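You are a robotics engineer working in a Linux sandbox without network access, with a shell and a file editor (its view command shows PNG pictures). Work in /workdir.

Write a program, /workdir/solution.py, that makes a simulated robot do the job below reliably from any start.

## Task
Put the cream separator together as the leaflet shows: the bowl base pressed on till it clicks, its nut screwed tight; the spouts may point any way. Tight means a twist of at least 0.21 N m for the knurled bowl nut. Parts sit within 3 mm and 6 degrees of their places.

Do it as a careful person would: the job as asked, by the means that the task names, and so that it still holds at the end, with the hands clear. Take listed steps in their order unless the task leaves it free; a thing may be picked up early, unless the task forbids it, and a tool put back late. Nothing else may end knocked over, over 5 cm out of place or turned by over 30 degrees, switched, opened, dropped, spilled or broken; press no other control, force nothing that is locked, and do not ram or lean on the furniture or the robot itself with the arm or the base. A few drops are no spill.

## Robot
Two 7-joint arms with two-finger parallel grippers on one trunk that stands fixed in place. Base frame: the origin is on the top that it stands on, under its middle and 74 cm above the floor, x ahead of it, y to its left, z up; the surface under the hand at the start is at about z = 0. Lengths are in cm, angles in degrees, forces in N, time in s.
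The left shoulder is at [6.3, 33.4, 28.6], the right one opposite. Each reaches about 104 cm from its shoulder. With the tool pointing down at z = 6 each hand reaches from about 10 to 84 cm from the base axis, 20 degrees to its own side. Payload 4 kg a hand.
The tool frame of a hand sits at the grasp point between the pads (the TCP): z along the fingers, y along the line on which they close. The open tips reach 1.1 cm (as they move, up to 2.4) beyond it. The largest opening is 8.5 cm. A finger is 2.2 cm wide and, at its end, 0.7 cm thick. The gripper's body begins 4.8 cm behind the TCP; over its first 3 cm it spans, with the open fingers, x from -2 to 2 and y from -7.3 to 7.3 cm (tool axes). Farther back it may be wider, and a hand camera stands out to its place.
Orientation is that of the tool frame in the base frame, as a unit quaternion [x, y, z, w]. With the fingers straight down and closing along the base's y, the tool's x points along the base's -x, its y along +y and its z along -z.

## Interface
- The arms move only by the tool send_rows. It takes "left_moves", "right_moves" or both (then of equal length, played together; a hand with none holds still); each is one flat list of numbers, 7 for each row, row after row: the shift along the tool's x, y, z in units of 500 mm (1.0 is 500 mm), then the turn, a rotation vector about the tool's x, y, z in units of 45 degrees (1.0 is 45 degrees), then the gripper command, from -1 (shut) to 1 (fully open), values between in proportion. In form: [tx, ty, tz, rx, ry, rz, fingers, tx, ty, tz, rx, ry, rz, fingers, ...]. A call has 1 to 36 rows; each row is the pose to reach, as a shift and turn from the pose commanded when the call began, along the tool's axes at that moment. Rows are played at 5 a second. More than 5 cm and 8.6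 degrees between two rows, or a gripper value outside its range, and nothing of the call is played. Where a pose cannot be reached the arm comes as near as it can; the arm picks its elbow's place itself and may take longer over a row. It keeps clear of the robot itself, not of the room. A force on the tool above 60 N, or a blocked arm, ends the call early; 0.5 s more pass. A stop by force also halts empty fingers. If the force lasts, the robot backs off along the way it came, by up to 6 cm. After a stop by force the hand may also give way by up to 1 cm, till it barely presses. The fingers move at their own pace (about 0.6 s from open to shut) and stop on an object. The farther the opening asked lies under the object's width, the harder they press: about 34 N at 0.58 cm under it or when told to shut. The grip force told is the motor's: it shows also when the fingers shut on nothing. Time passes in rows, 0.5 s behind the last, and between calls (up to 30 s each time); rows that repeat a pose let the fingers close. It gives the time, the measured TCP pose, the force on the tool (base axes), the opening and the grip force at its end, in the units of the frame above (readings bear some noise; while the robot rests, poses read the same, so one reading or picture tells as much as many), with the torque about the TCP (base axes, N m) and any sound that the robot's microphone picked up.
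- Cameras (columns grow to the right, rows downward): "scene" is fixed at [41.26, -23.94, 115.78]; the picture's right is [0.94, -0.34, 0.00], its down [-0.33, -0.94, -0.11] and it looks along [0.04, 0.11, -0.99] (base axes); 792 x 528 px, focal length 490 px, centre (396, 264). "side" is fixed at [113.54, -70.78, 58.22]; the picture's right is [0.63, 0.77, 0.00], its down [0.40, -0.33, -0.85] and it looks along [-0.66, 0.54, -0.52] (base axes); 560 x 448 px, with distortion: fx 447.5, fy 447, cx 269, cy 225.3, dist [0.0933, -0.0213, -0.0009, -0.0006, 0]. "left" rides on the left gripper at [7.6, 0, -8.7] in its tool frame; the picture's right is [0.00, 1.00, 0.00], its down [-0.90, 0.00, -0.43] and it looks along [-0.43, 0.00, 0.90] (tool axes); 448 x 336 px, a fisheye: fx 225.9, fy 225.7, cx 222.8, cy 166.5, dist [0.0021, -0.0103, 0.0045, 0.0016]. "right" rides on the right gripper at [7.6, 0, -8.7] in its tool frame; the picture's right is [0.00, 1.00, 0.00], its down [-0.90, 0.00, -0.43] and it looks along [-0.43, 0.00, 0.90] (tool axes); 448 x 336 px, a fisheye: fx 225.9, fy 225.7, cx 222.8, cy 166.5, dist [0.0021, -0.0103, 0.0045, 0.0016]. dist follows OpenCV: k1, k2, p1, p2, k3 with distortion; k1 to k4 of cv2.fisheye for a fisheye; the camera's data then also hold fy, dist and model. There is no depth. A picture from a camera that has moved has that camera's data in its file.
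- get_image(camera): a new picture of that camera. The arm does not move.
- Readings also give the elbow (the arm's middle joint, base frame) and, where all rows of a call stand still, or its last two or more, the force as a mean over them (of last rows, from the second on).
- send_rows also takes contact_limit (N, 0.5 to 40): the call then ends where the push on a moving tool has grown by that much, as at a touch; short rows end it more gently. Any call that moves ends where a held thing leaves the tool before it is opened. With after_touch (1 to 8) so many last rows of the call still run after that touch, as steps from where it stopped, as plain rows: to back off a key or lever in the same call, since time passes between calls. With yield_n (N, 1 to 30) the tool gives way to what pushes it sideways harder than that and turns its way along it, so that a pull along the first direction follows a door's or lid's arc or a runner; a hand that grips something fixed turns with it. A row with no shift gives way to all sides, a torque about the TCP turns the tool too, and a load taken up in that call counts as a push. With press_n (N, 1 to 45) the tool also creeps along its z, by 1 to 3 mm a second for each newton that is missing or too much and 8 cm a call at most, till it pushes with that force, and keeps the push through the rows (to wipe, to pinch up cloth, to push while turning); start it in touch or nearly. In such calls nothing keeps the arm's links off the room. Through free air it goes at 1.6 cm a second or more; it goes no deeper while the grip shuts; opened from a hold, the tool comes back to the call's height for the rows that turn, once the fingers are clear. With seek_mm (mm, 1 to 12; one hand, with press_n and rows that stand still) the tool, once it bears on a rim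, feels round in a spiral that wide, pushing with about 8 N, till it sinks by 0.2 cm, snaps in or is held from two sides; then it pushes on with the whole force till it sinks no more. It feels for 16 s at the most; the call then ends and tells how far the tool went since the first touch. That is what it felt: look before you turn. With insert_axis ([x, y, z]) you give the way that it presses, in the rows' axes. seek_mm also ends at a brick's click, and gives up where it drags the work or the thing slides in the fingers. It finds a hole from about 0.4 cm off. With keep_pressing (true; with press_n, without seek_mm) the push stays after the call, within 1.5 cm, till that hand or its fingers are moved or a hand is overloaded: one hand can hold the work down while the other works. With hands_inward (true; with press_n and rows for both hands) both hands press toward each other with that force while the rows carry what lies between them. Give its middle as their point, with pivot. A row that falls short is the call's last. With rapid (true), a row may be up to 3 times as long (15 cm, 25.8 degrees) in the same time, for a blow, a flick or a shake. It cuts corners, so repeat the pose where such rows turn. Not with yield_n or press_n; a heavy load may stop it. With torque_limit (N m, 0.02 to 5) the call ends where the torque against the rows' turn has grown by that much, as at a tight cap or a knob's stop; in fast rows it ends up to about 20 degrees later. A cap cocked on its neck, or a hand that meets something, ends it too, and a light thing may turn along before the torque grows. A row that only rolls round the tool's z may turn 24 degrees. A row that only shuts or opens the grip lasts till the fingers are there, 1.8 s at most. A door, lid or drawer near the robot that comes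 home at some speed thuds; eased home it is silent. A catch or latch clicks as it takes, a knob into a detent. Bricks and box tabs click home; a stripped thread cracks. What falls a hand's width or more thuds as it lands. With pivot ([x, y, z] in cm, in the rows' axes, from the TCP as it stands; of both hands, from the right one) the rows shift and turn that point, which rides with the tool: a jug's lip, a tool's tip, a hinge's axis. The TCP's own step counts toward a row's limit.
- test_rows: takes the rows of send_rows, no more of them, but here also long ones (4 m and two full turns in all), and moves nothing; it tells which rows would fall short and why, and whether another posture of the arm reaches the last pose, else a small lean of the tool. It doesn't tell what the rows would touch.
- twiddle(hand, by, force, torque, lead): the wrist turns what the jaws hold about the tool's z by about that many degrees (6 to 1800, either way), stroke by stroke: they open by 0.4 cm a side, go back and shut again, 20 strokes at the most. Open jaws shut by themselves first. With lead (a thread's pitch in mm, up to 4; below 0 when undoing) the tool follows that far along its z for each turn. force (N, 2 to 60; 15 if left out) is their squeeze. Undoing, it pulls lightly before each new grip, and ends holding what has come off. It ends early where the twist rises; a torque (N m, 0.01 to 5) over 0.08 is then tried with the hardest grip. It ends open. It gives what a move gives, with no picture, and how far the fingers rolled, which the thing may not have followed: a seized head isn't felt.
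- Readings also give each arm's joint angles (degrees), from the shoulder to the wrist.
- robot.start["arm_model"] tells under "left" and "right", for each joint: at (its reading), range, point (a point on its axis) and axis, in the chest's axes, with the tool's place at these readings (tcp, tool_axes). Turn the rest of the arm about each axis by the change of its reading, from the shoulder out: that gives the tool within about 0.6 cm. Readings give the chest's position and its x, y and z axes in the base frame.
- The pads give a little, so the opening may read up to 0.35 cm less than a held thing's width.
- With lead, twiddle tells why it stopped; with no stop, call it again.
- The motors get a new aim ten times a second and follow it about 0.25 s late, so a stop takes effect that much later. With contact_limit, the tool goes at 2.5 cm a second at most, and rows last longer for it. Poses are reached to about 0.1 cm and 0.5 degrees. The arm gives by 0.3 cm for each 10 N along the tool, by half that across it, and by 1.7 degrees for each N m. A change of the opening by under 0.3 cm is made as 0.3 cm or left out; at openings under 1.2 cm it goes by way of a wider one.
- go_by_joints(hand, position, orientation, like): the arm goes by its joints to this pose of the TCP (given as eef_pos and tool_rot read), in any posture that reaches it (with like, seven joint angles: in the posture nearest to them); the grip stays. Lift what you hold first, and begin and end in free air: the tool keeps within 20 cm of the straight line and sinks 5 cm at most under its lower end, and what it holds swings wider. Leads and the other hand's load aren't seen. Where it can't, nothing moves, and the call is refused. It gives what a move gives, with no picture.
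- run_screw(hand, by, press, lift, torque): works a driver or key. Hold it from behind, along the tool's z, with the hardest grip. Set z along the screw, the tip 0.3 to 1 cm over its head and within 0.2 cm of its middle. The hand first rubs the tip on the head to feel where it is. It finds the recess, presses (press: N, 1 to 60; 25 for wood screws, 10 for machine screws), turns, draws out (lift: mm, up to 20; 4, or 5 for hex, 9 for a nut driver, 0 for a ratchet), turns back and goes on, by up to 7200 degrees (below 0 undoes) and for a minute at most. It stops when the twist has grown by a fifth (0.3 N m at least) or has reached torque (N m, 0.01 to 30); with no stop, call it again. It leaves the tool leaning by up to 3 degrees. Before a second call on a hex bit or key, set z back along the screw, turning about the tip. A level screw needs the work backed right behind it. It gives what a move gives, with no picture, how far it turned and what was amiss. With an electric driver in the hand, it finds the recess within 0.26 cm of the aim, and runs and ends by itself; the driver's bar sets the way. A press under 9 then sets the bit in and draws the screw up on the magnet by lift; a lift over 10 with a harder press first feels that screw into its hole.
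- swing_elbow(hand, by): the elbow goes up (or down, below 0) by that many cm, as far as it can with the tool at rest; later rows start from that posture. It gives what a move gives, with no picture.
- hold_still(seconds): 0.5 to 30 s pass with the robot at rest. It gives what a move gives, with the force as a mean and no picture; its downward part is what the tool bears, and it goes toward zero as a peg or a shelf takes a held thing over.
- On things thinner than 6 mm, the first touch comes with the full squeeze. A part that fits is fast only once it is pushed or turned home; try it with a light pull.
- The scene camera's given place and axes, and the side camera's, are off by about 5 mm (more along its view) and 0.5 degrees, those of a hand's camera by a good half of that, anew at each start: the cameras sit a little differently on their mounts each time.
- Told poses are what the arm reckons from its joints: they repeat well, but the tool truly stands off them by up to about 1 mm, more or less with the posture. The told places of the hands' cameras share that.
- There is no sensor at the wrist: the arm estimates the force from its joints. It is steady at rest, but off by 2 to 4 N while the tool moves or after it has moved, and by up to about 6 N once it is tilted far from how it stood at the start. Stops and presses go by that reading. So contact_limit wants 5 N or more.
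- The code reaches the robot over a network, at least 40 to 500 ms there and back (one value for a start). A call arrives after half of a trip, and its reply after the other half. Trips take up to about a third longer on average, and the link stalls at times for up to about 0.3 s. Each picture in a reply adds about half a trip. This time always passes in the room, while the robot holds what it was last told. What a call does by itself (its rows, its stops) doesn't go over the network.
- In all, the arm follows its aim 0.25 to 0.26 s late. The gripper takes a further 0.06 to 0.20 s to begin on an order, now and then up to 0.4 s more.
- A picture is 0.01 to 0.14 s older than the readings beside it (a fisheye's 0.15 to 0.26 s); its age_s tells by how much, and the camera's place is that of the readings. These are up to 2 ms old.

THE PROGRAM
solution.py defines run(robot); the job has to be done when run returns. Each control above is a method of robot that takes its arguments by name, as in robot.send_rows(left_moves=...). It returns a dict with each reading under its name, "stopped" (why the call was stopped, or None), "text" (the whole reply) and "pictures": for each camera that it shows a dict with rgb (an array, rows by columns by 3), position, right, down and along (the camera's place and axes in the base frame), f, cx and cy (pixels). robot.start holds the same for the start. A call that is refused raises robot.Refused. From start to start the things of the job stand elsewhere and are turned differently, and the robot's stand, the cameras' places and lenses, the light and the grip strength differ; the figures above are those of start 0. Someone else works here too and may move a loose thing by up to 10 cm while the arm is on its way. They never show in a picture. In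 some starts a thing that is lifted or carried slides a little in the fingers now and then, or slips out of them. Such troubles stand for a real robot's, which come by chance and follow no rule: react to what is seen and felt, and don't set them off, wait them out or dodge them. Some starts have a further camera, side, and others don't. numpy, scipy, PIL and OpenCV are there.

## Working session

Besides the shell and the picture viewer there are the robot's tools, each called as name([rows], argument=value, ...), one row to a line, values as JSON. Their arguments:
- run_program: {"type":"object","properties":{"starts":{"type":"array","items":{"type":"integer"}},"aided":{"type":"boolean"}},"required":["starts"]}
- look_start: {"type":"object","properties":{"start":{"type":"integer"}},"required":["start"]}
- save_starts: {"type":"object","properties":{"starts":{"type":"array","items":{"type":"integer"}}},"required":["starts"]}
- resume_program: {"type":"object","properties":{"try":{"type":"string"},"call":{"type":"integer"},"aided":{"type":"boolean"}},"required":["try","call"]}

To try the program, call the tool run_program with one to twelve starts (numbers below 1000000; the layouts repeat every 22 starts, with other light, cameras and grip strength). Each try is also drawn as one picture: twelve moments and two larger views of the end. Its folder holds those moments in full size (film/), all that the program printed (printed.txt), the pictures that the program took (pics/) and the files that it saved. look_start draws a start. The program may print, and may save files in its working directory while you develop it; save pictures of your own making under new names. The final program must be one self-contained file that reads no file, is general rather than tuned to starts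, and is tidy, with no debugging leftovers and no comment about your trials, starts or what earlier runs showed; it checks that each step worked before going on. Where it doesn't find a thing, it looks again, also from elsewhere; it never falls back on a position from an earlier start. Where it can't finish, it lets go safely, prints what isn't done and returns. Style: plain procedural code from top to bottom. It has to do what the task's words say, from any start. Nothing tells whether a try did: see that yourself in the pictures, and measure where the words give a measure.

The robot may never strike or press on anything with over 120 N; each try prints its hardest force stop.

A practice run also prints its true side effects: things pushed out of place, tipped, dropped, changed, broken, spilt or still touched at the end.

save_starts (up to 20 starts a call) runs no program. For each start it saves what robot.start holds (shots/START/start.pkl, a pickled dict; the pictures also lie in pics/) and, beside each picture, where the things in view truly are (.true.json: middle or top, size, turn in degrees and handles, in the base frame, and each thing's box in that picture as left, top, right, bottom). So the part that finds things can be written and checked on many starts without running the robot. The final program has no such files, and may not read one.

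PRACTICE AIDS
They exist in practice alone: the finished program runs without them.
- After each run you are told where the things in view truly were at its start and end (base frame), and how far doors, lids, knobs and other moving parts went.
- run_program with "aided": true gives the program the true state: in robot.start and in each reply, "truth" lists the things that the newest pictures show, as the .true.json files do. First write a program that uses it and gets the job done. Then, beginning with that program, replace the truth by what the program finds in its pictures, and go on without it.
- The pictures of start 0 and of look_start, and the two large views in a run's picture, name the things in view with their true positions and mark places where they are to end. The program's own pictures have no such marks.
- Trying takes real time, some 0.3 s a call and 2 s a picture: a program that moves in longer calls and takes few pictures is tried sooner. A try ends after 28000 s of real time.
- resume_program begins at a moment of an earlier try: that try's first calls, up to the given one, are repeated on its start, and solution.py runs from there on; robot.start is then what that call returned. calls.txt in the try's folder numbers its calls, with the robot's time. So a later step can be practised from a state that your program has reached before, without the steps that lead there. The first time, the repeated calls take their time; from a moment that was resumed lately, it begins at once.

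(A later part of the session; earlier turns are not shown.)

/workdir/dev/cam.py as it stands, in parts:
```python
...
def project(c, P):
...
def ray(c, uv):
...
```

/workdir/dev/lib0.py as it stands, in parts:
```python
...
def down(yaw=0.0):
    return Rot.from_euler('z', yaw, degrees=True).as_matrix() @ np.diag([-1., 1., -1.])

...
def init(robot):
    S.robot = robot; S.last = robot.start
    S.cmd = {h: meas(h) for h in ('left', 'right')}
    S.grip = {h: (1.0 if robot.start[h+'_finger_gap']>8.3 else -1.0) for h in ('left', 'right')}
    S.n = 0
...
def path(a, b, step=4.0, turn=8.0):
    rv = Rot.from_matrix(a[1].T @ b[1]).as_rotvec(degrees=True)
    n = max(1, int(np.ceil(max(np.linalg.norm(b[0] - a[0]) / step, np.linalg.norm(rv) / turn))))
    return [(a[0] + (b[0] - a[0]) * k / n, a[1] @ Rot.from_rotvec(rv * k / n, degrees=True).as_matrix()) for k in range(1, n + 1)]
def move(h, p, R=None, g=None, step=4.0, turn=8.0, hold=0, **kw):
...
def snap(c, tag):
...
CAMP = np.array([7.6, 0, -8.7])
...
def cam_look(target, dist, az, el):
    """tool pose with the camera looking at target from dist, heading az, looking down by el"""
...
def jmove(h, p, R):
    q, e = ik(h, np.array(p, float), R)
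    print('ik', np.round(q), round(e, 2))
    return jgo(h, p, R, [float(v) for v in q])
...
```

View /workdir/tmp/c2.png

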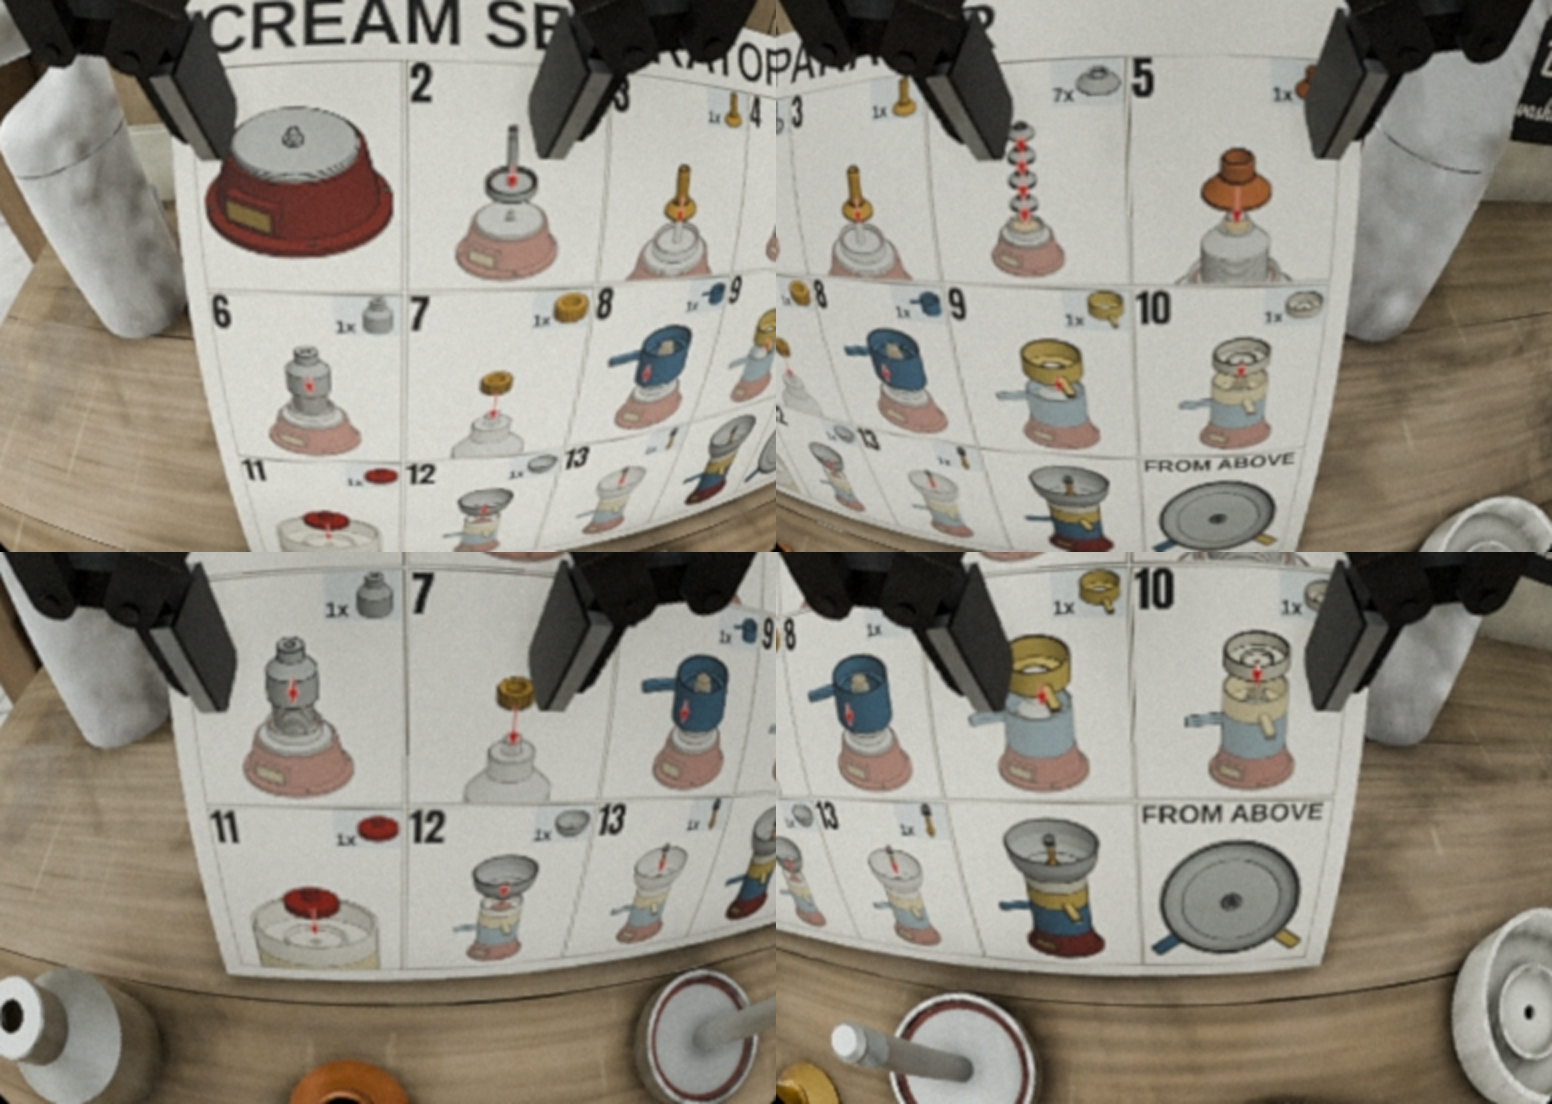

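```bash
cd /workdir; cat > dev/e1.py <<'E'
def run(robot):
    init(robot)
    t0=time.time()
    jmove('left', [30, 75, 38], down(180))
    jmove('right', [48, 0, 30], down(200))
    P={'housing':(39.6,20,6),'float':(50.8,13.4,2),'nut':(57.3,13,1),'plug':(46.7,4.7,6),'disc':(54.3,-17.8,4),'base':(30.3,5.5,5),'dist':(37.1,-4.6,3.5),'neck':(33.7,-12.7,2),'hood':(32.1,-25.7,5)}
    def views(h,n,t,dd,zmin):
        for k,(az,el) in enumerate([(180,35),(230,50),(130,50),(180,85)]):
            d=dd
            while True:
                p,R=cam_look(t,d,az,el)
                if p[2]>zmin and (p+R@CAMP)[2]>zmin+1: break
                d+=0.5
            move(h,p,R,hold=1); snap(h,'%s_%d'%(n,k))
        move(h,p+[0,0,4],down(180))
    for n,t in P.items():
        views('right',n,t,17,8 if n in('nut','disc') else 10 if n in('float','neck','hood') else 13)
    move('right',[45,-30,30],down(180))
    P={'tank':(26.7,55.2,4),'cream':(45.1,59.4,3),'skim':(53.6,34.2,5),'chamber':(31.8,35.8,2)}
    for n,t in P.items():
        views('left',n,t,21,12)
    print(time.time()-t0)
E
cat dev/lib0.py dev/e1.py > solution.py
```

```text
(no output)
```

run_program(starts=[3], aided=true)

```text
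start 3: the program ran to its end; ended at 186 s after 120 calls; force stops 0; side effects: none; picture: runs/005_start3/film.png
truly, at the start (base frame, cm): bowl distributor middle [37.1, -4.6, 3.0], turned 80.0 degrees; bowl disc middle [54.3, -17.8, 3.5], turned 90.0 degrees; bowl disc middle [54.3, -10.3, 3.5], turned 90.0 degrees; bowl disc middle [54.3, -2.8, 3.5], turned 90.0 degrees; bowl disc middle [54.3, 4.7, 3.5], turned 90.0 degrees; bowl disc middle [46.7, -17.8, 3.5], turned 90.0 degrees; bowl disc middle [46.7, -10.3, 3.5], turned 90.0 degrees; bowl disc middle [46.7, -2.8, 3.5], turned 90.0 degrees; necked disc middle [33.7, -12.7, 1.7], turned 93.0 degrees; bowl hood middle [32.1, -25.7, 3.9], turned 58.0 degrees; skim milk spout middle [52.9, 31.0, 3.7], turned -102.0 degrees; cream spout middle [46.4, 56.4, 2.4], turned -67.0 degrees; float chamber middle [31.8, 35.8, 1.7], turned 58.0 degrees; milk float middle [50.8, 13.4, 1.2], turned 83.0 degrees; milk tank middle [26.7, 55.2, 3.6], turned 94.0 degrees; tap plug middle [46.7, 4.7, 5.1], turned 90.0 degrees
truly, at the end (base frame, cm): bowl distributor middle [37.1, -4.6, 3.0], turned 80.0 degrees; bowl disc middle [54.3, -17.8, 3.5], turned 90.0 degrees; bowl disc middle [54.3, -10.3, 3.5], turned 90.0 degrees; bowl disc middle [54.3, -2.8, 3.5], turned 90.0 degrees; bowl disc middle [54.3, 4.7, 3.5], turned 90.0 degrees; bowl disc middle [46.7, -17.8, 3.5], turned 90.0 degrees; bowl disc middle [46.7, -10.3, 3.5], turned 90.0 degrees; bowl disc middle [46.7, -2.8, 3.5], turned 90.0 degrees; necked disc middle [33.7, -12.7, 1.7], turned 93.0 degrees; bowl hood middle [32.1, -25.7, 3.9], turned 58.0 degrees; skim milk spout middle [52.9, 31.0, 3.7], turned -102.0 degrees; cream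 spout middle [46.4, 56.4, 2.4], turned -67.0 degrees; float chamber middle [31.8, 35.8, 1.7], turned 58.0 degrees; milk float middle [50.8, 13.4, 1.2], turned 83.0 degrees; milk tank middle [26.7, 55.2, 3.6], turned 94.0 degrees; tap plug middle [46.7, 4.7, 5.1], turned 90.0 degrees
.0, 1.0]]
FELL SHORT t angles: [42.1, 77.7, -11.7, 4.4, -1.7, 110.8, -46.2]
right_elbow: [36.9, -5.89, 37.7]
right hand out of reach, approached as far as the arm can: row 4 (row 4: joint 4 at its end (1 is at the shoulder); short by 1.0 cm and 1.0 degrees)
right joints allow a turn about the tool's z of: [120.0, -220.0]
chest position: [0.01, 0.0, 28.59]
chest axes: [[1.0, 0.0, 0.0], [0.0, 1.0, 0.0], [0.0, 0.0, 1.0]]
FELL SHORT angles: [42.2, 78.2, -11.6, 3.4, -1.5, 111.4, -44.9]
right_elbow: [36.88, -5.81, 37.29]
right hand out of reach, approached as far as the arm can: row 1 (row 1: joint 4 at its end (1 is at the shoulder); short by 0.5 cm and 6.0 degrees)
right joints allow a turn about the tool's z of: [130.0, -220.0]
chest position: [0.01, 0.0, 28.59]
chest axes: [[1.0, 0.0, 0.0], [0.0, 1.0, 0.0], [0.0, 0.0, 1.0]]
FELL SHORT nt angles: [39.5, 79.0, -4.9, 2.3, -4.1, 108.9, -41.8]
right_elbow: [38.2, -7.21, 36.7]
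right hand out of reach, approached as far as the arm can: row 2 (row 2: joint 4 at its end (1 is at the shoulder); short by 0.7 cm and 1.0 degrees)
right joints allow a turn about the tool's z of: [130.0, -210.0]
chest position: [0.01, 0.0, 28.59]
chest axes: [[1.0, 0.0, 0.0], [0.0, 1.0, 0.0], [0.0, 0.0, 1.0]]
FELL SHORT int angles: [39.6, 79.1, -4.3, 2.4, -4.3, 108.9, -40.1]
right_elbow: [38.2, -7.1, 36.6]
right hand out of reach, approached as far as the arm can: row 1 (row 1: joint 4 at its end (1 is at the shoulder); short by 0.7 cm and 5.0 degrees)
right joints allow a turn about the tool's z of: [130.0, -210.0]
chest position: [0.01, 0.0, 28.59]
chest axes: [[1.0, 0.0, 0.0], [0.0, 1.0, 0.0], [0.0, 0.0, 1.0]]
FELL SHORT angles: [-6.5, 11.4, -28.7, 144.9, 29.1, 17.3, -64.1]
right_elbow: [13.9, -34.52, 69.9]
right hand out of reach, approached as far as the arm can: row 6 (row 6: joint 4 at its end (1 is at the shoulder); short by 0.2 cm and 3.0 degrees)
right joints allow a turn about the tool's z of: [120.0, -300.0]
chest position: [0.01, 0.0, 28.59]
chest axes: [[1.0, 0.0, 0.0], [0.0, 1.0, 0.0], [0.0, 0.0, 1.0]]
FELL SHORT  0.002, 0.002]
right_force: [-3.4, -0.4, -1.1]
right_wrist_torque: [0.04, -0.51, -0.08]
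right_finger_gap: 8.52
right_gripper_force: 0.1
right_joint angles: [-34.2, 18.8, -52.1, 92.9, 15.4, 75.7, -20.4]
right_elbow: [16.39, -41.02, 68.59]
left joints allow a turn about the tool's z of: [270.0, -190.0]
chest position: [0.01, 0.0, 28.59]
chest axes: [[1.0, 0.0, 0.0], [0.0, 1.0, 0.0], [0.0, 0.0, 1.0]]
315.5202853679657
```

```bash
cd /workdir; cat > tmp/t.py <<'E'
import sys; sys.path.insert(0,'tmp'); sys.path.insert(0,'dev')
from cam import *
L=lambda n: pickle.load(open(f'runs/005_start3/{n}.pkl','rb'))
def sheet(names,out):
    rows=[]
    for n in names:
        rows.append(np.hstack([cv2.resize(L(f'{n}_{k}')['rgb'][::-1,::-1,::-1][68:268,124:324],None,fx=2,fy=2,interpolation=cv2.INTER_CUBIC) for k in range(4)]))
    cv2.imwrite(out,np.vstack(rows))
sheet(['housing','base','dist','disc'],'tmp/c.png')
sheet(['neck','hood','nut','float','plug'],'tmp/c2.png')
sheet(['skim','cream','chamber','tank'],'tmp/c3.png')
E
python3 tmp/t.py
```

```text
(no output)
```

View /workdir/tmp/c.png

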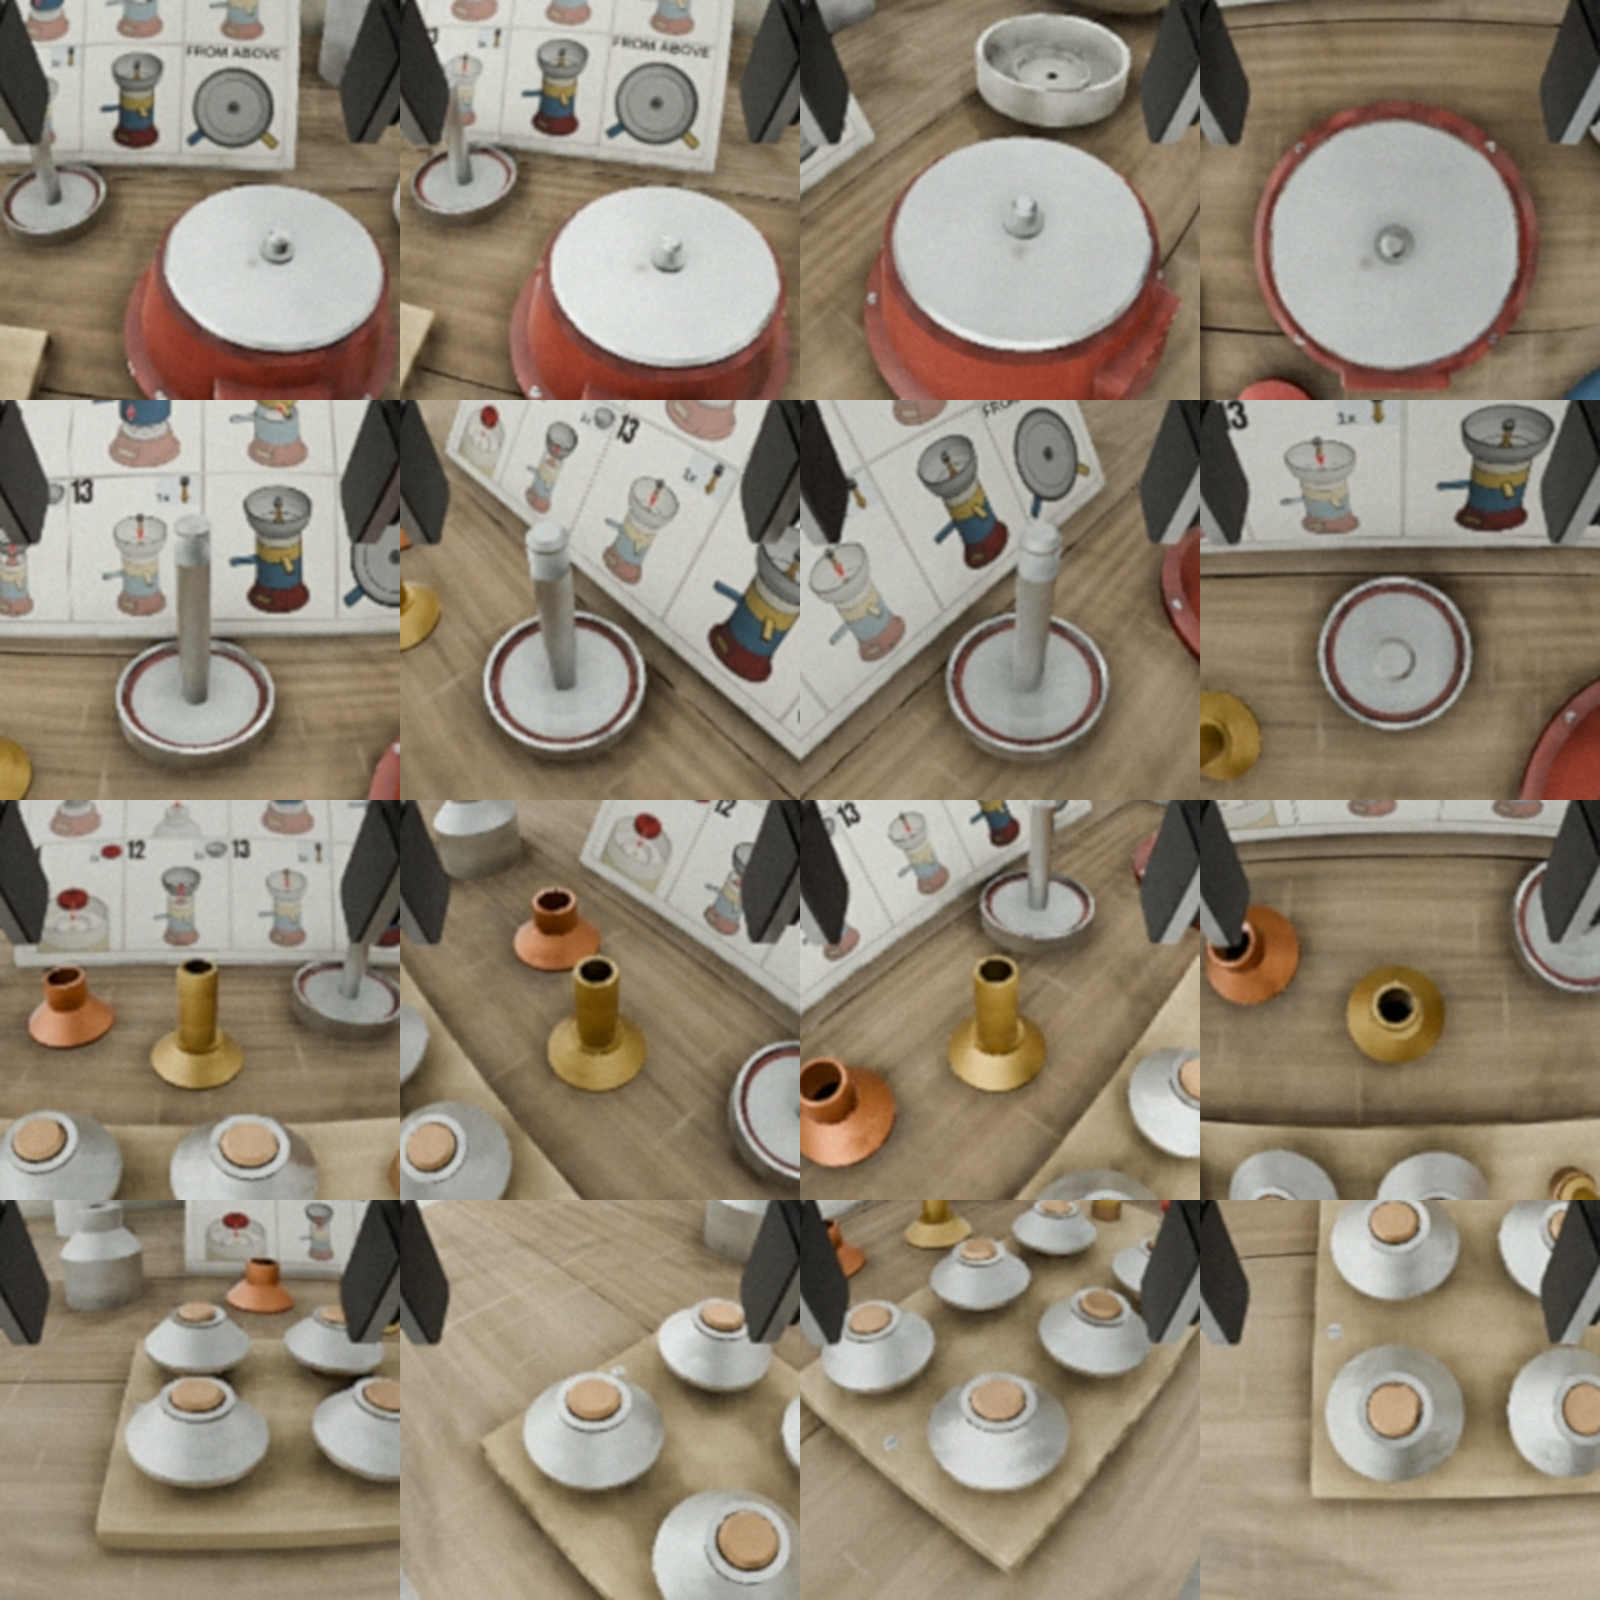

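View /workdir/tmp/c2.png

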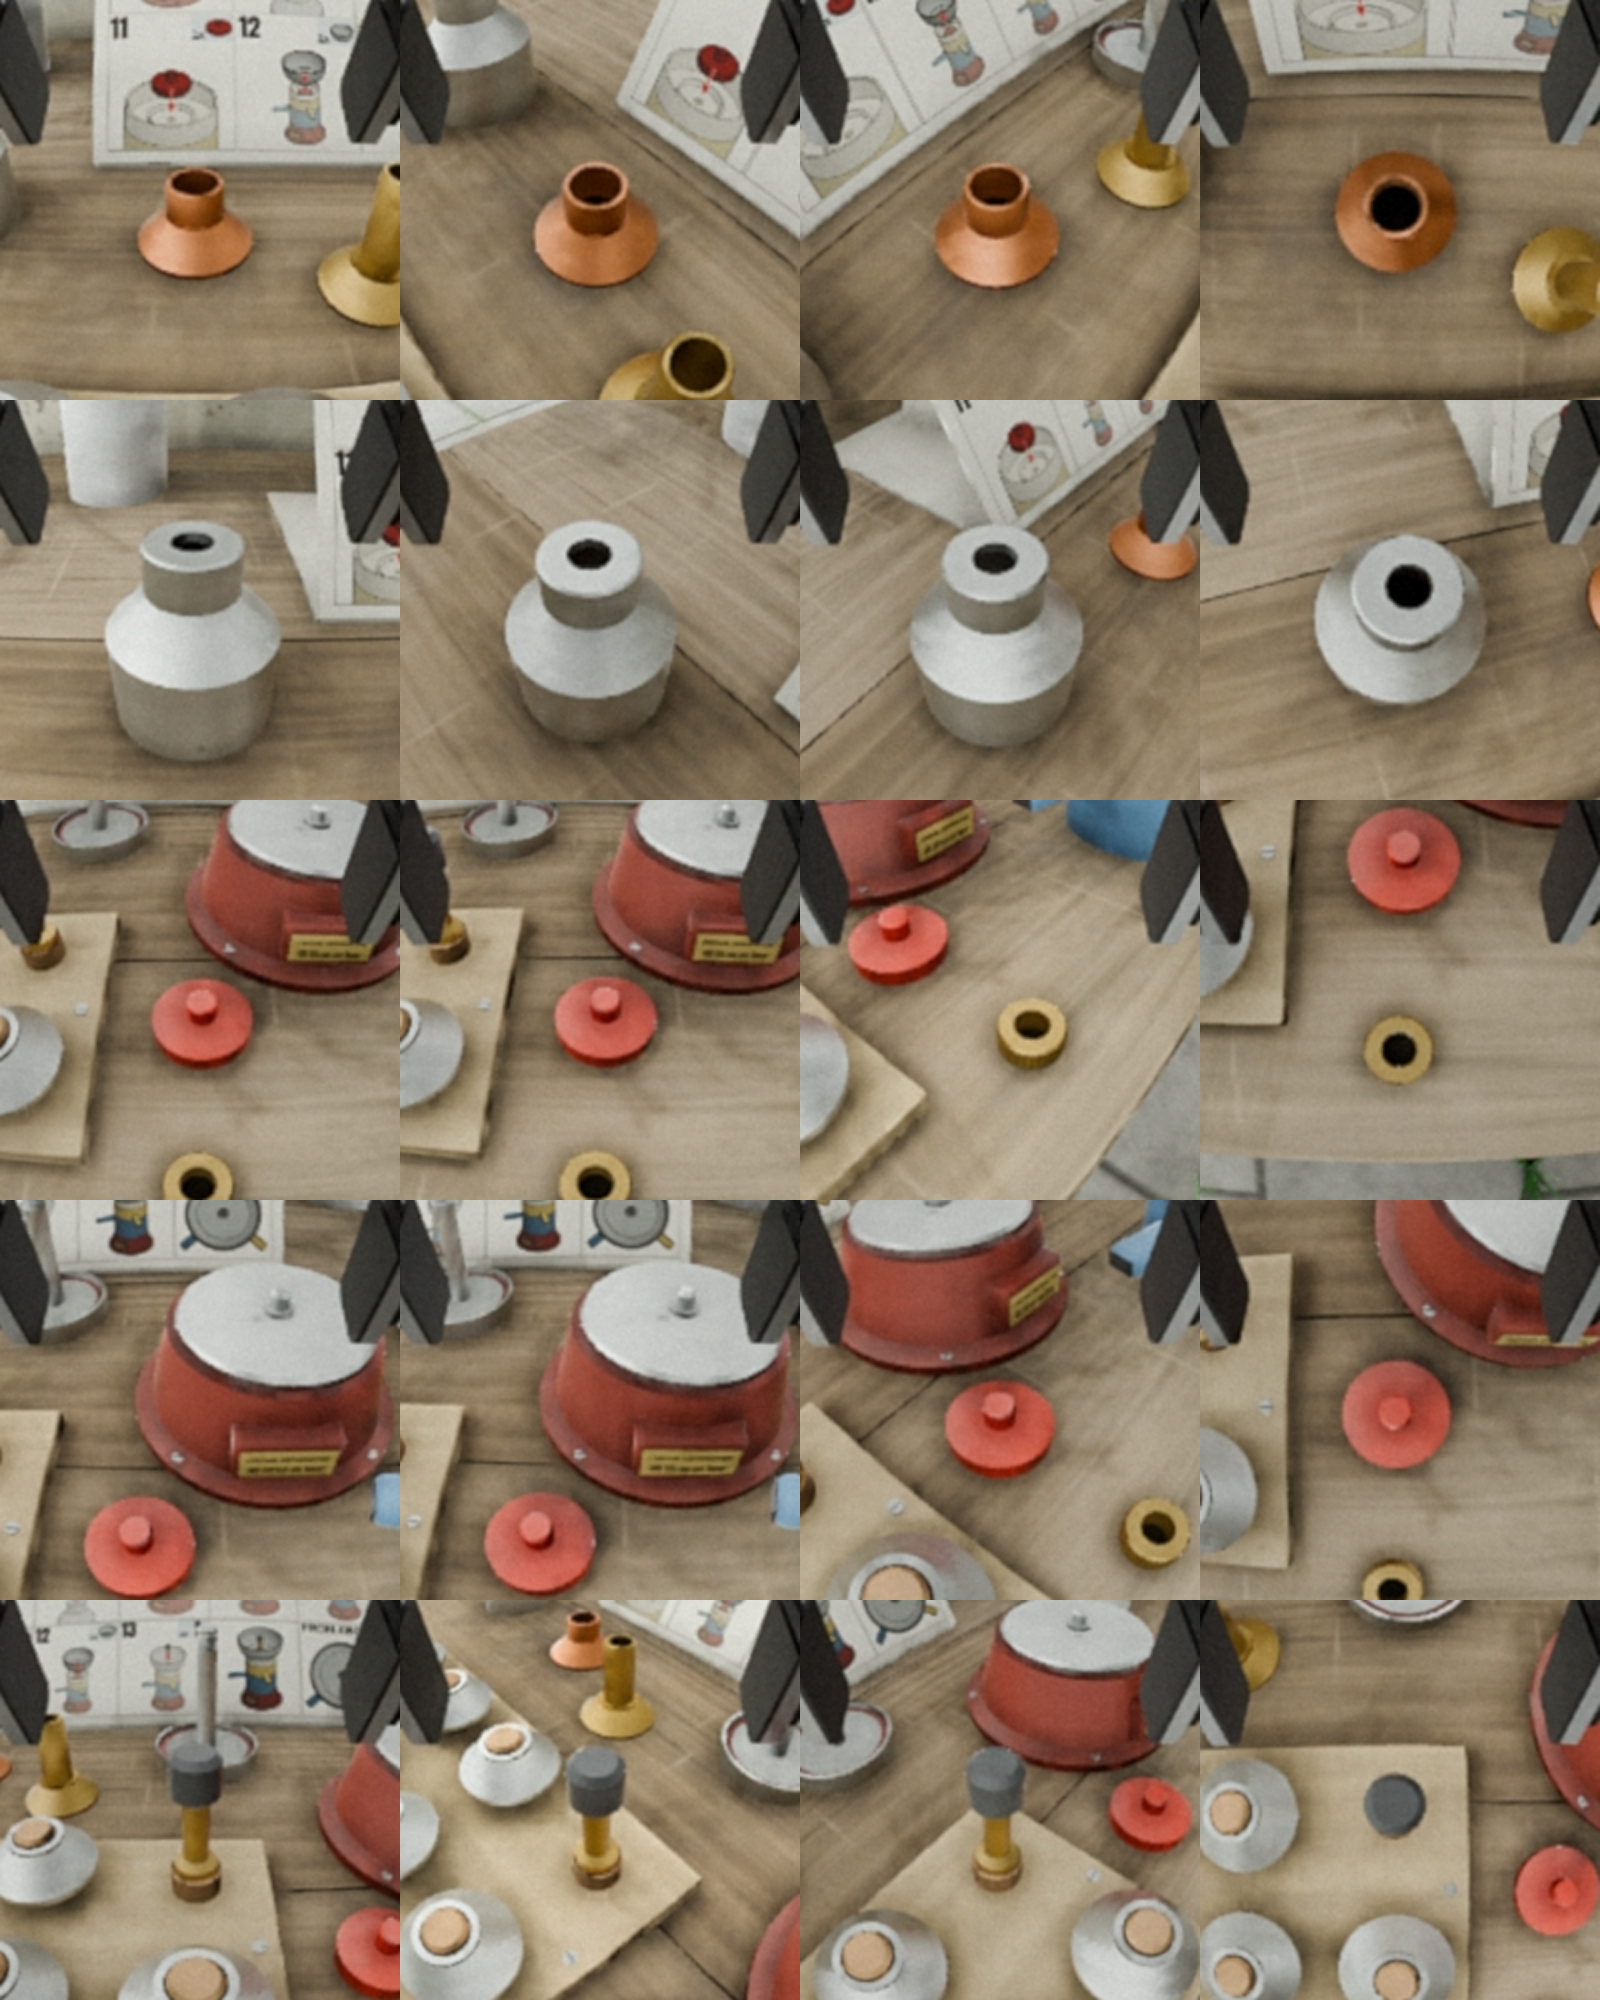

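View /workdir/tmp/c3.png

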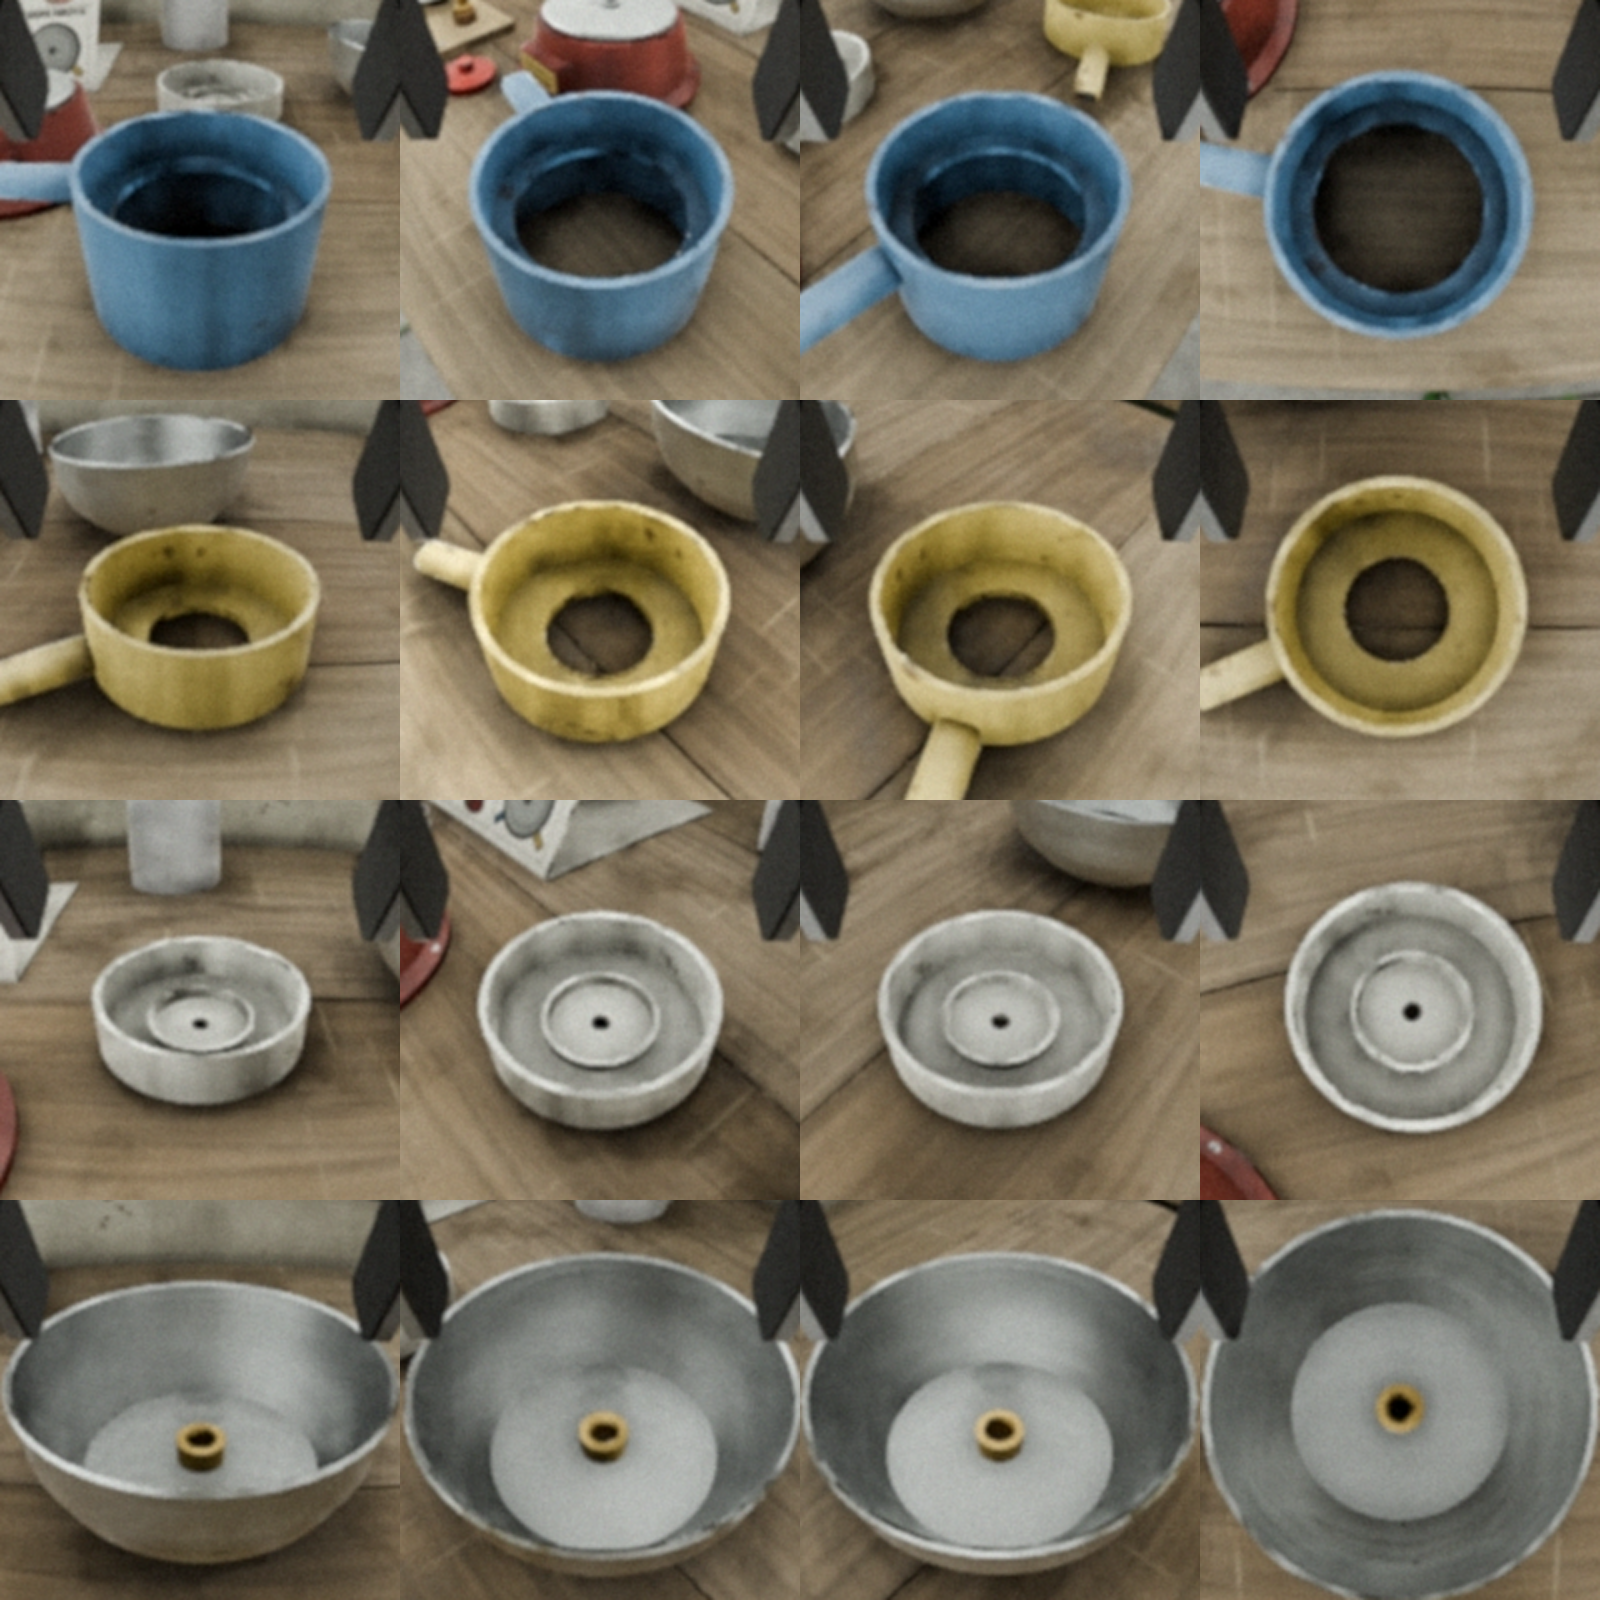

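```bash
cd /workdir; cat > dev/sift_cal.py <<'E'
import sys,glob; sys.path.insert(0,'/workdir/dev')
from cam import *
from scipy.spatial.transform import Rotation as Rot
from scipy.optimize import least_squares
np.set_printoptions(suppress=True,precision=3,linewidth=200)
def corrected(c,d):
    R=np.array([c['right'],c['down'],c['along']]).T
    o=dict(c); o['position']=np.array(c['position'])+R@d[:3]
    R=R@Rot.from_rotvec(d[3:],degrees=True).as_matrix()
    o['right'],o['down'],o['along']=R.T
    return o
def calib(cs):
    sift=cv2.SIFT_create(1500,contrastThreshold=0.015)
    F=[]
    for c in cs:
        g=cv2.cvtColor(c['rgb'],cv2.COLOR_RGB2GRAY)
        m=np.full(g.shape,255,np.uint8); m[190:]=0; m[190:290,160:290]=255
        k,d=sift.detectAndCompute(g,m)
        F.append((np.array([p.pt for p in k])-0.25,d))
    bf=cv2.BFMatcher(); A=[];B=[]
    for i in range(len(cs)):
        for j in range(i):
            bl=np.linalg.norm(cs[i]['position']-cs[j]['position'])
            if bl<3 or bl>30: continue
            ms=[m for m,n in bf.knnMatch(F[i][1],F[j][1],k=2) if m.distance<0.7*n.distance]
            if len(ms)<6: continue
            a=F[i][0][[m.queryIdx for m in ms]]; b=F[j][0][[m.trainIdx for m in ms]]
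            ra,rb=ray(cs[i],a),ray(cs[j],b); n=np.cross(ra,rb); s=np.linalg.norm(n,axis=1)
            e=n@(cs[i]['position']-cs[j]['position'])/s
            ok=(abs(e)<0.8)&(s>0.12)
            for p,q in zip(a[ok],b[ok]): A.append((i,*p)); B.append((j,*q))
    A=np.array(A);B=np.array(B); print(len(A))
    Rs=np.array([np.array([c['right'],c['down'],c['along']]).T for c in cs]); Ps=np.array([c['position'] for c in cs])
    c0=dict(cs[0],right=[1,0,0],down=[0,1,0],along=[0,0,1])
    def geom(d):
        Rd=Rot.from_rotvec(d[3:6],degrees=True).as_matrix(); out=[]
        for X in (A,B):
            i=X[:,0].astype(int); r=ray(c0,X[:,1:])@Rd.T
            out+=[Ps[i]+Rs[i]@d[:3],np.einsum('nij,nj->ni',Rs[i],r)]
        pa,ra,pb,rb=out; n=np.cross(ra,rb); s=np.linalg.norm(n,axis=1)
        ta=np.sum(np.cross(pb-pa,rb)*n,1)/s**2
        return np.sum(n*(pa-pb),1)/s/np.maximum(abs(ta),8)*226, pa+ra*ta[:,None]
    r=least_squares(lambda d:geom(d)[0],np.zeros(6),loss='cauchy',f_scale=0.7)
    print(r.x,np.median(abs(r.fun)),np.median(abs(geom(np.zeros(6))[0])))
    return r.x,geom(r.x)[1]
if __name__=='__main__':
    L=lambda n: pickle.load(open(f'/workdir/runs/005_start3/{n}.pkl','rb'))
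    out={}
    for h,names in (('right',['housing','float','nut','plug','disc','base','dist','neck','hood']),('left',['tank','cream','skim','chamber'])):
        d,X=calib([L(f'{n}_{k}') for n in names for k in range(4)]); out[h]=d
        z=X[:,2]; print('table',np.median(z[abs(z)<0.6]),(abs(z)<.6).sum())
        if h=='right':
            m=(X[:,0]<24.6)&(X[:,0]>5)&(X[:,2]>1.5)&(X[:,1]>-18)&(X[:,1]<22)
            Y=X[m]; r=least_squares(lambda p:Y[:,0]-p[0]-p[1]*Y[:,2]-p[2]*Y[:,1],[24,-.5,0],loss='cauchy',f_scale=.2); print('leaflet',r.x,np.degrees(np.arctan(r.x[1])))
    pickle.dump(out,open('/workdir/tmp/cal005.pkl','wb'))
E
python3 dev/sift_cal.py
```

```text
6285
[-0.115  0.339 -0.139  0.101 -0.338  0.322] 0.5227781814945076 1.1503904592944156
table 0.0904673647937102 2266
leaflet [26.961 -0.563 -0.009] -29.396869751309897
558
[-0.066  0.219  0.394 -0.031  0.039 -0.093] 0.5831915160118477 1.4090117295476094
table -0.040108822305462866 353
```

```bash
cd /workdir; cat > dev/geo.py <<'E'
import sys,glob; sys.path.insert(0,'/workdir/dev')
from sift_cal import *
from scipy import ndimage as ni
from scipy.optimize import minimize
cal=pickle.load(open('/workdir/tmp/cal005.pkl','rb'))
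def L(n):
    h='left' if n.split('_')[0] in ('tank','cream','skim','chamber') else 'right'
    return corrected(pickle.load(open(f'/workdir/runs/005_start3/{n}.pkl','rb')),cal[h])
def prep(c):
    f=ni.gaussian_filter(np.sqrt(c['rgb'].astype(np.float32)*255),(0.6,0.6,0))
    c['gx']=cv2.Sobel(f,cv2.CV_32F,1,0)/8; c['gy']=cv2.Sobel(f,cv2.CV_32F,0,1)/8
    return c
def hough(cs,xy,rs,zs,n=72):
    a=np.arange(n)*2*np.pi/n; H=0
    for c in cs:
        def pts(a): return project(c,np.stack(np.broadcast_arrays(xy[0]+rs[None,:,None]*np.cos(a),xy[1]+rs[None,:,None]*np.sin(a),zs[:,None,None]),-1))
        uv=pts(a); t=pts(a+0.01)-uv; t/=np.linalg.norm(t,axis=-1,keepdims=True)
        u=uv.reshape(len(zs),-1,2).astype(np.float32)
        gx=cv2.remap(c['gx'],u[...,0],u[...,1],cv2.INTER_LINEAR).reshape(len(zs),len(rs),n,3)
        gy=cv2.remap(c['gy'],u[...,0],u[...,1],cv2.INTER_LINEAR).reshape(len(zs),len(rs),n,3)
        gn=np.linalg.norm(gx*t[...,1:2]-gy*t[...,0:1],axis=-1); gt=np.linalg.norm(gx*t[...,0:1]+gy*t[...,1:2],axis=-1)
        H=H+np.sqrt(np.maximum(gn-1.5*gt,0)).mean(-1)
    return H/len(cs)
P={'housing':((40,20),8,9),'float':((50.8,13.4),3,3),'nut':((57.6,13),2.5,2.5),'plug':((46.7,4.7),2,9.5),'disc':((54.3,-17.8),3.5,5.5),'base':((31.2,5.5),4.5,11),'dist':((37.1,-4.6),3,7),'neck':((33.7,-12.7),3.5,4),'hood':((32.1,-25.7),4,8.5),
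'tank':((26.7,55.2),9,8),'cream':((45.1,59.4),6,5.5),'skim':((53.6,34.2),6,8),'chamber':((31.8,35.8),6,4)}
VIEWS={n:[f'{n}_{k}' for k in range(4)] for n in P}
VIEWS['nut']+=['float_2','float_3']; VIEWS['float']+=['nut_0','nut_2','nut_3']; VIEWS['housing']+=['float_0']
if __name__=='__main__':
  XY={}
  for n,(xy,R,Z) in P.items():
    cs=[prep(L(v)) for v in VIEWS[n]]
    rs=np.arange(.3,R,.1); zs=np.arange(0,Z,.15)
    def cost(p):
        H=hough(cs,p,rs,zs,24); return -np.mean(np.sort(H.ravel())[-25:])
    best=np.array(xy,float)
    for st in ((0.5,0.25,0.12,0.06,0.03) if n in('housing','nut','base') else (0.15,0.07,0.03)):
        for rep in range(3):
            cand=[best+[i*st,j*st] for i in (-1,0,1) for j in (-1,0,1)]
            k=int(np.argmin([cost(p) for p in cand])); best=cand[k]
            if k==4: break
    XY[n]=best
    rs=np.arange(.2,R,.025); zs=np.arange(-.3,Z,.04)
    H=hough(cs,best,rs,zs)
    pk=(H==ni.maximum_filter(H,(11,7)))&(H>0.45*H.max())
    iz,ir=np.nonzero(pk); o=np.argsort(-H[iz,ir])[:12]
    print(n,best,' '.join('(%.2f,%.2f):%.1f'%(rs[ir[k]],zs[iz[k]],H[iz[k],ir[k]]) for k in o),flush=True)
  pickle.dump(XY,open('/workdir/tmp/xy005.pkl','wb'))
E
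time python3 dev/geo.py
```

```text
housing [41.06 19.97] (5.12,6.06):5.9 (5.57,5.66):3.1 (0.82,6.26):2.8
float [50.87 13.37] (2.40,1.18):4.5 (0.67,2.34):3.8 (0.67,1.38):3.0
nut [59.04 13.19] (0.67,1.26):7.9 (1.32,1.14):3.7
plug [46.73  4.74] (1.25,1.50):3.0 (1.07,8.46):3.0 (1.05,6.90):2.7 (0.77,8.78):2.3 (1.05,9.10):2.2 (1.20,2.46):2.1 (0.57,3.38):2.1 (1.17,2.86):2.0 (1.10,7.78):2.0 (1.05,3.14):1.9 (0.72,0.46):1.6 (1.85,2.30):1.4
disc [ 54.34 -17.76] (1.07,4.58):4.4 (1.37,4.62):3.6 (2.82,2.98):3.6
base [32.29  5.53] (3.52,1.62):5.6 (3.10,1.30):5.6 (3.85,1.66):5.5 (3.65,1.26):4.8 (4.15,-0.06):3.5
dist [37.21 -4.57] (0.65,6.10):8.1
neck [ 33.77 -12.66] (0.97,3.50):7.4 (1.10,1.54):3.7 (2.77,0.38):3.5
hood [ 32.18 -25.78] (0.70,7.90):8.1 (1.80,7.78):4.1
tank [26.55 55.2 ] (0.60,2.10):6.8 (8.02,6.74):3.7 (0.67,0.30):3.7 (8.22,7.10):3.5 (1.20,0.98):3.5 (8.40,6.94):3.5 (0.55,1.26):3.3 (1.20,2.14):3.2
cream [44.99 59.28] (5.65,4.74):4.8 (2.60,1.02):4.6 (5.47,4.98):4.2 (5.17,4.62):4.0 (5.75,4.22):3.3 (5.05,5.22):2.9 (5.45,0.10):2.8 (4.72,3.74):2.3 (5.85,1.46):2.3 (5.80,1.02):2.3 (4.82,2.78):2.2
skim [53.49 34.09] (5.15,7.30):5.0 (5.62,7.42):3.8 (4.00,4.38):3.8 (5.42,7.66):3.7 (3.95,5.02):3.3 (4.75,6.50):2.7 (4.87,5.98):2.6 (4.65,7.66):2.3 (4.42,6.14):2.3
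chamber [31.68 35.77] (0.32,0.86):7.7 (5.65,3.38):5.0 (2.95,1.54):3.9
real	1m7.172s
user	0m57.572s
sys	0m10.995s
```

```bash
cd /workdir; cat > tmp/side.py <<'E'
import sys; sys.path.insert(0,'/workdir/dev')
from geo import *
XY=pickle.load(open('/workdir/tmp/xy005.pkl','rb'))
def side(n,v,R,z0,z1,k):
    c=L(v); xy=XY[n]; d=xy-c['position'][:2]; d/=np.linalg.norm(d); e=np.array([d[1],-d[0]])
    ss=np.arange(-R,R,1/k); zs=np.arange(z1,z0,-1/k)
    Pp=np.stack(np.broadcast_arrays(xy[0]+ss[None]*e[0],xy[1]+ss[None]*e[1],zs[:,None]),-1)
    uv=project(c,Pp).astype(np.float32); im=cv2.remap(c['rgb'],uv[...,0],uv[...,1],cv2.INTER_CUBIC)[...,::-1].copy()
    for z in range(int(np.ceil(z0)),int(z1)+1):
        y=int((z1-z)*k); cv2.putText(im,str(z),(2,y),0,.45,(255,0,0),1)
        for s in range(-int(R),int(R)+1): cv2.circle(im,(int((s+R)*k),y),1,(0,255,0) if s else (0,0,255),-1)
    return im
def row(l):
    h=max(i.shape[0] for i in l); return np.hstack([np.pad(i,((0,h-i.shape[0]),(0,0),(0,0))) for i in l])
def col(l):
    w=max(i.shape[1] for i in l); return np.vstack([np.pad(i,((0,0),(0,w-i.shape[1]),(0,0))) for i in l])
if __name__=='__main__':
  cv2.imwrite('/workdir/tmp/c.png',col([row([side('base','base_0',4.5,-3,11.5,50),side('dist','dist_0',3,-2,7,70),side('plug','plug_0',2,0,10,70),side('housing','housing_0',2,5,9,100)]),row([side('hood','hood_0',4,-2.5,9,50),side('neck','neck_0',3.2,-2,4.5,60),side('disc','disc_0',3.2,0.5,6,60),side('float','nut_2',3,-1.5,3.5,60)])]))
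E
python3 tmp/side.py
```

```text
(no output)
```

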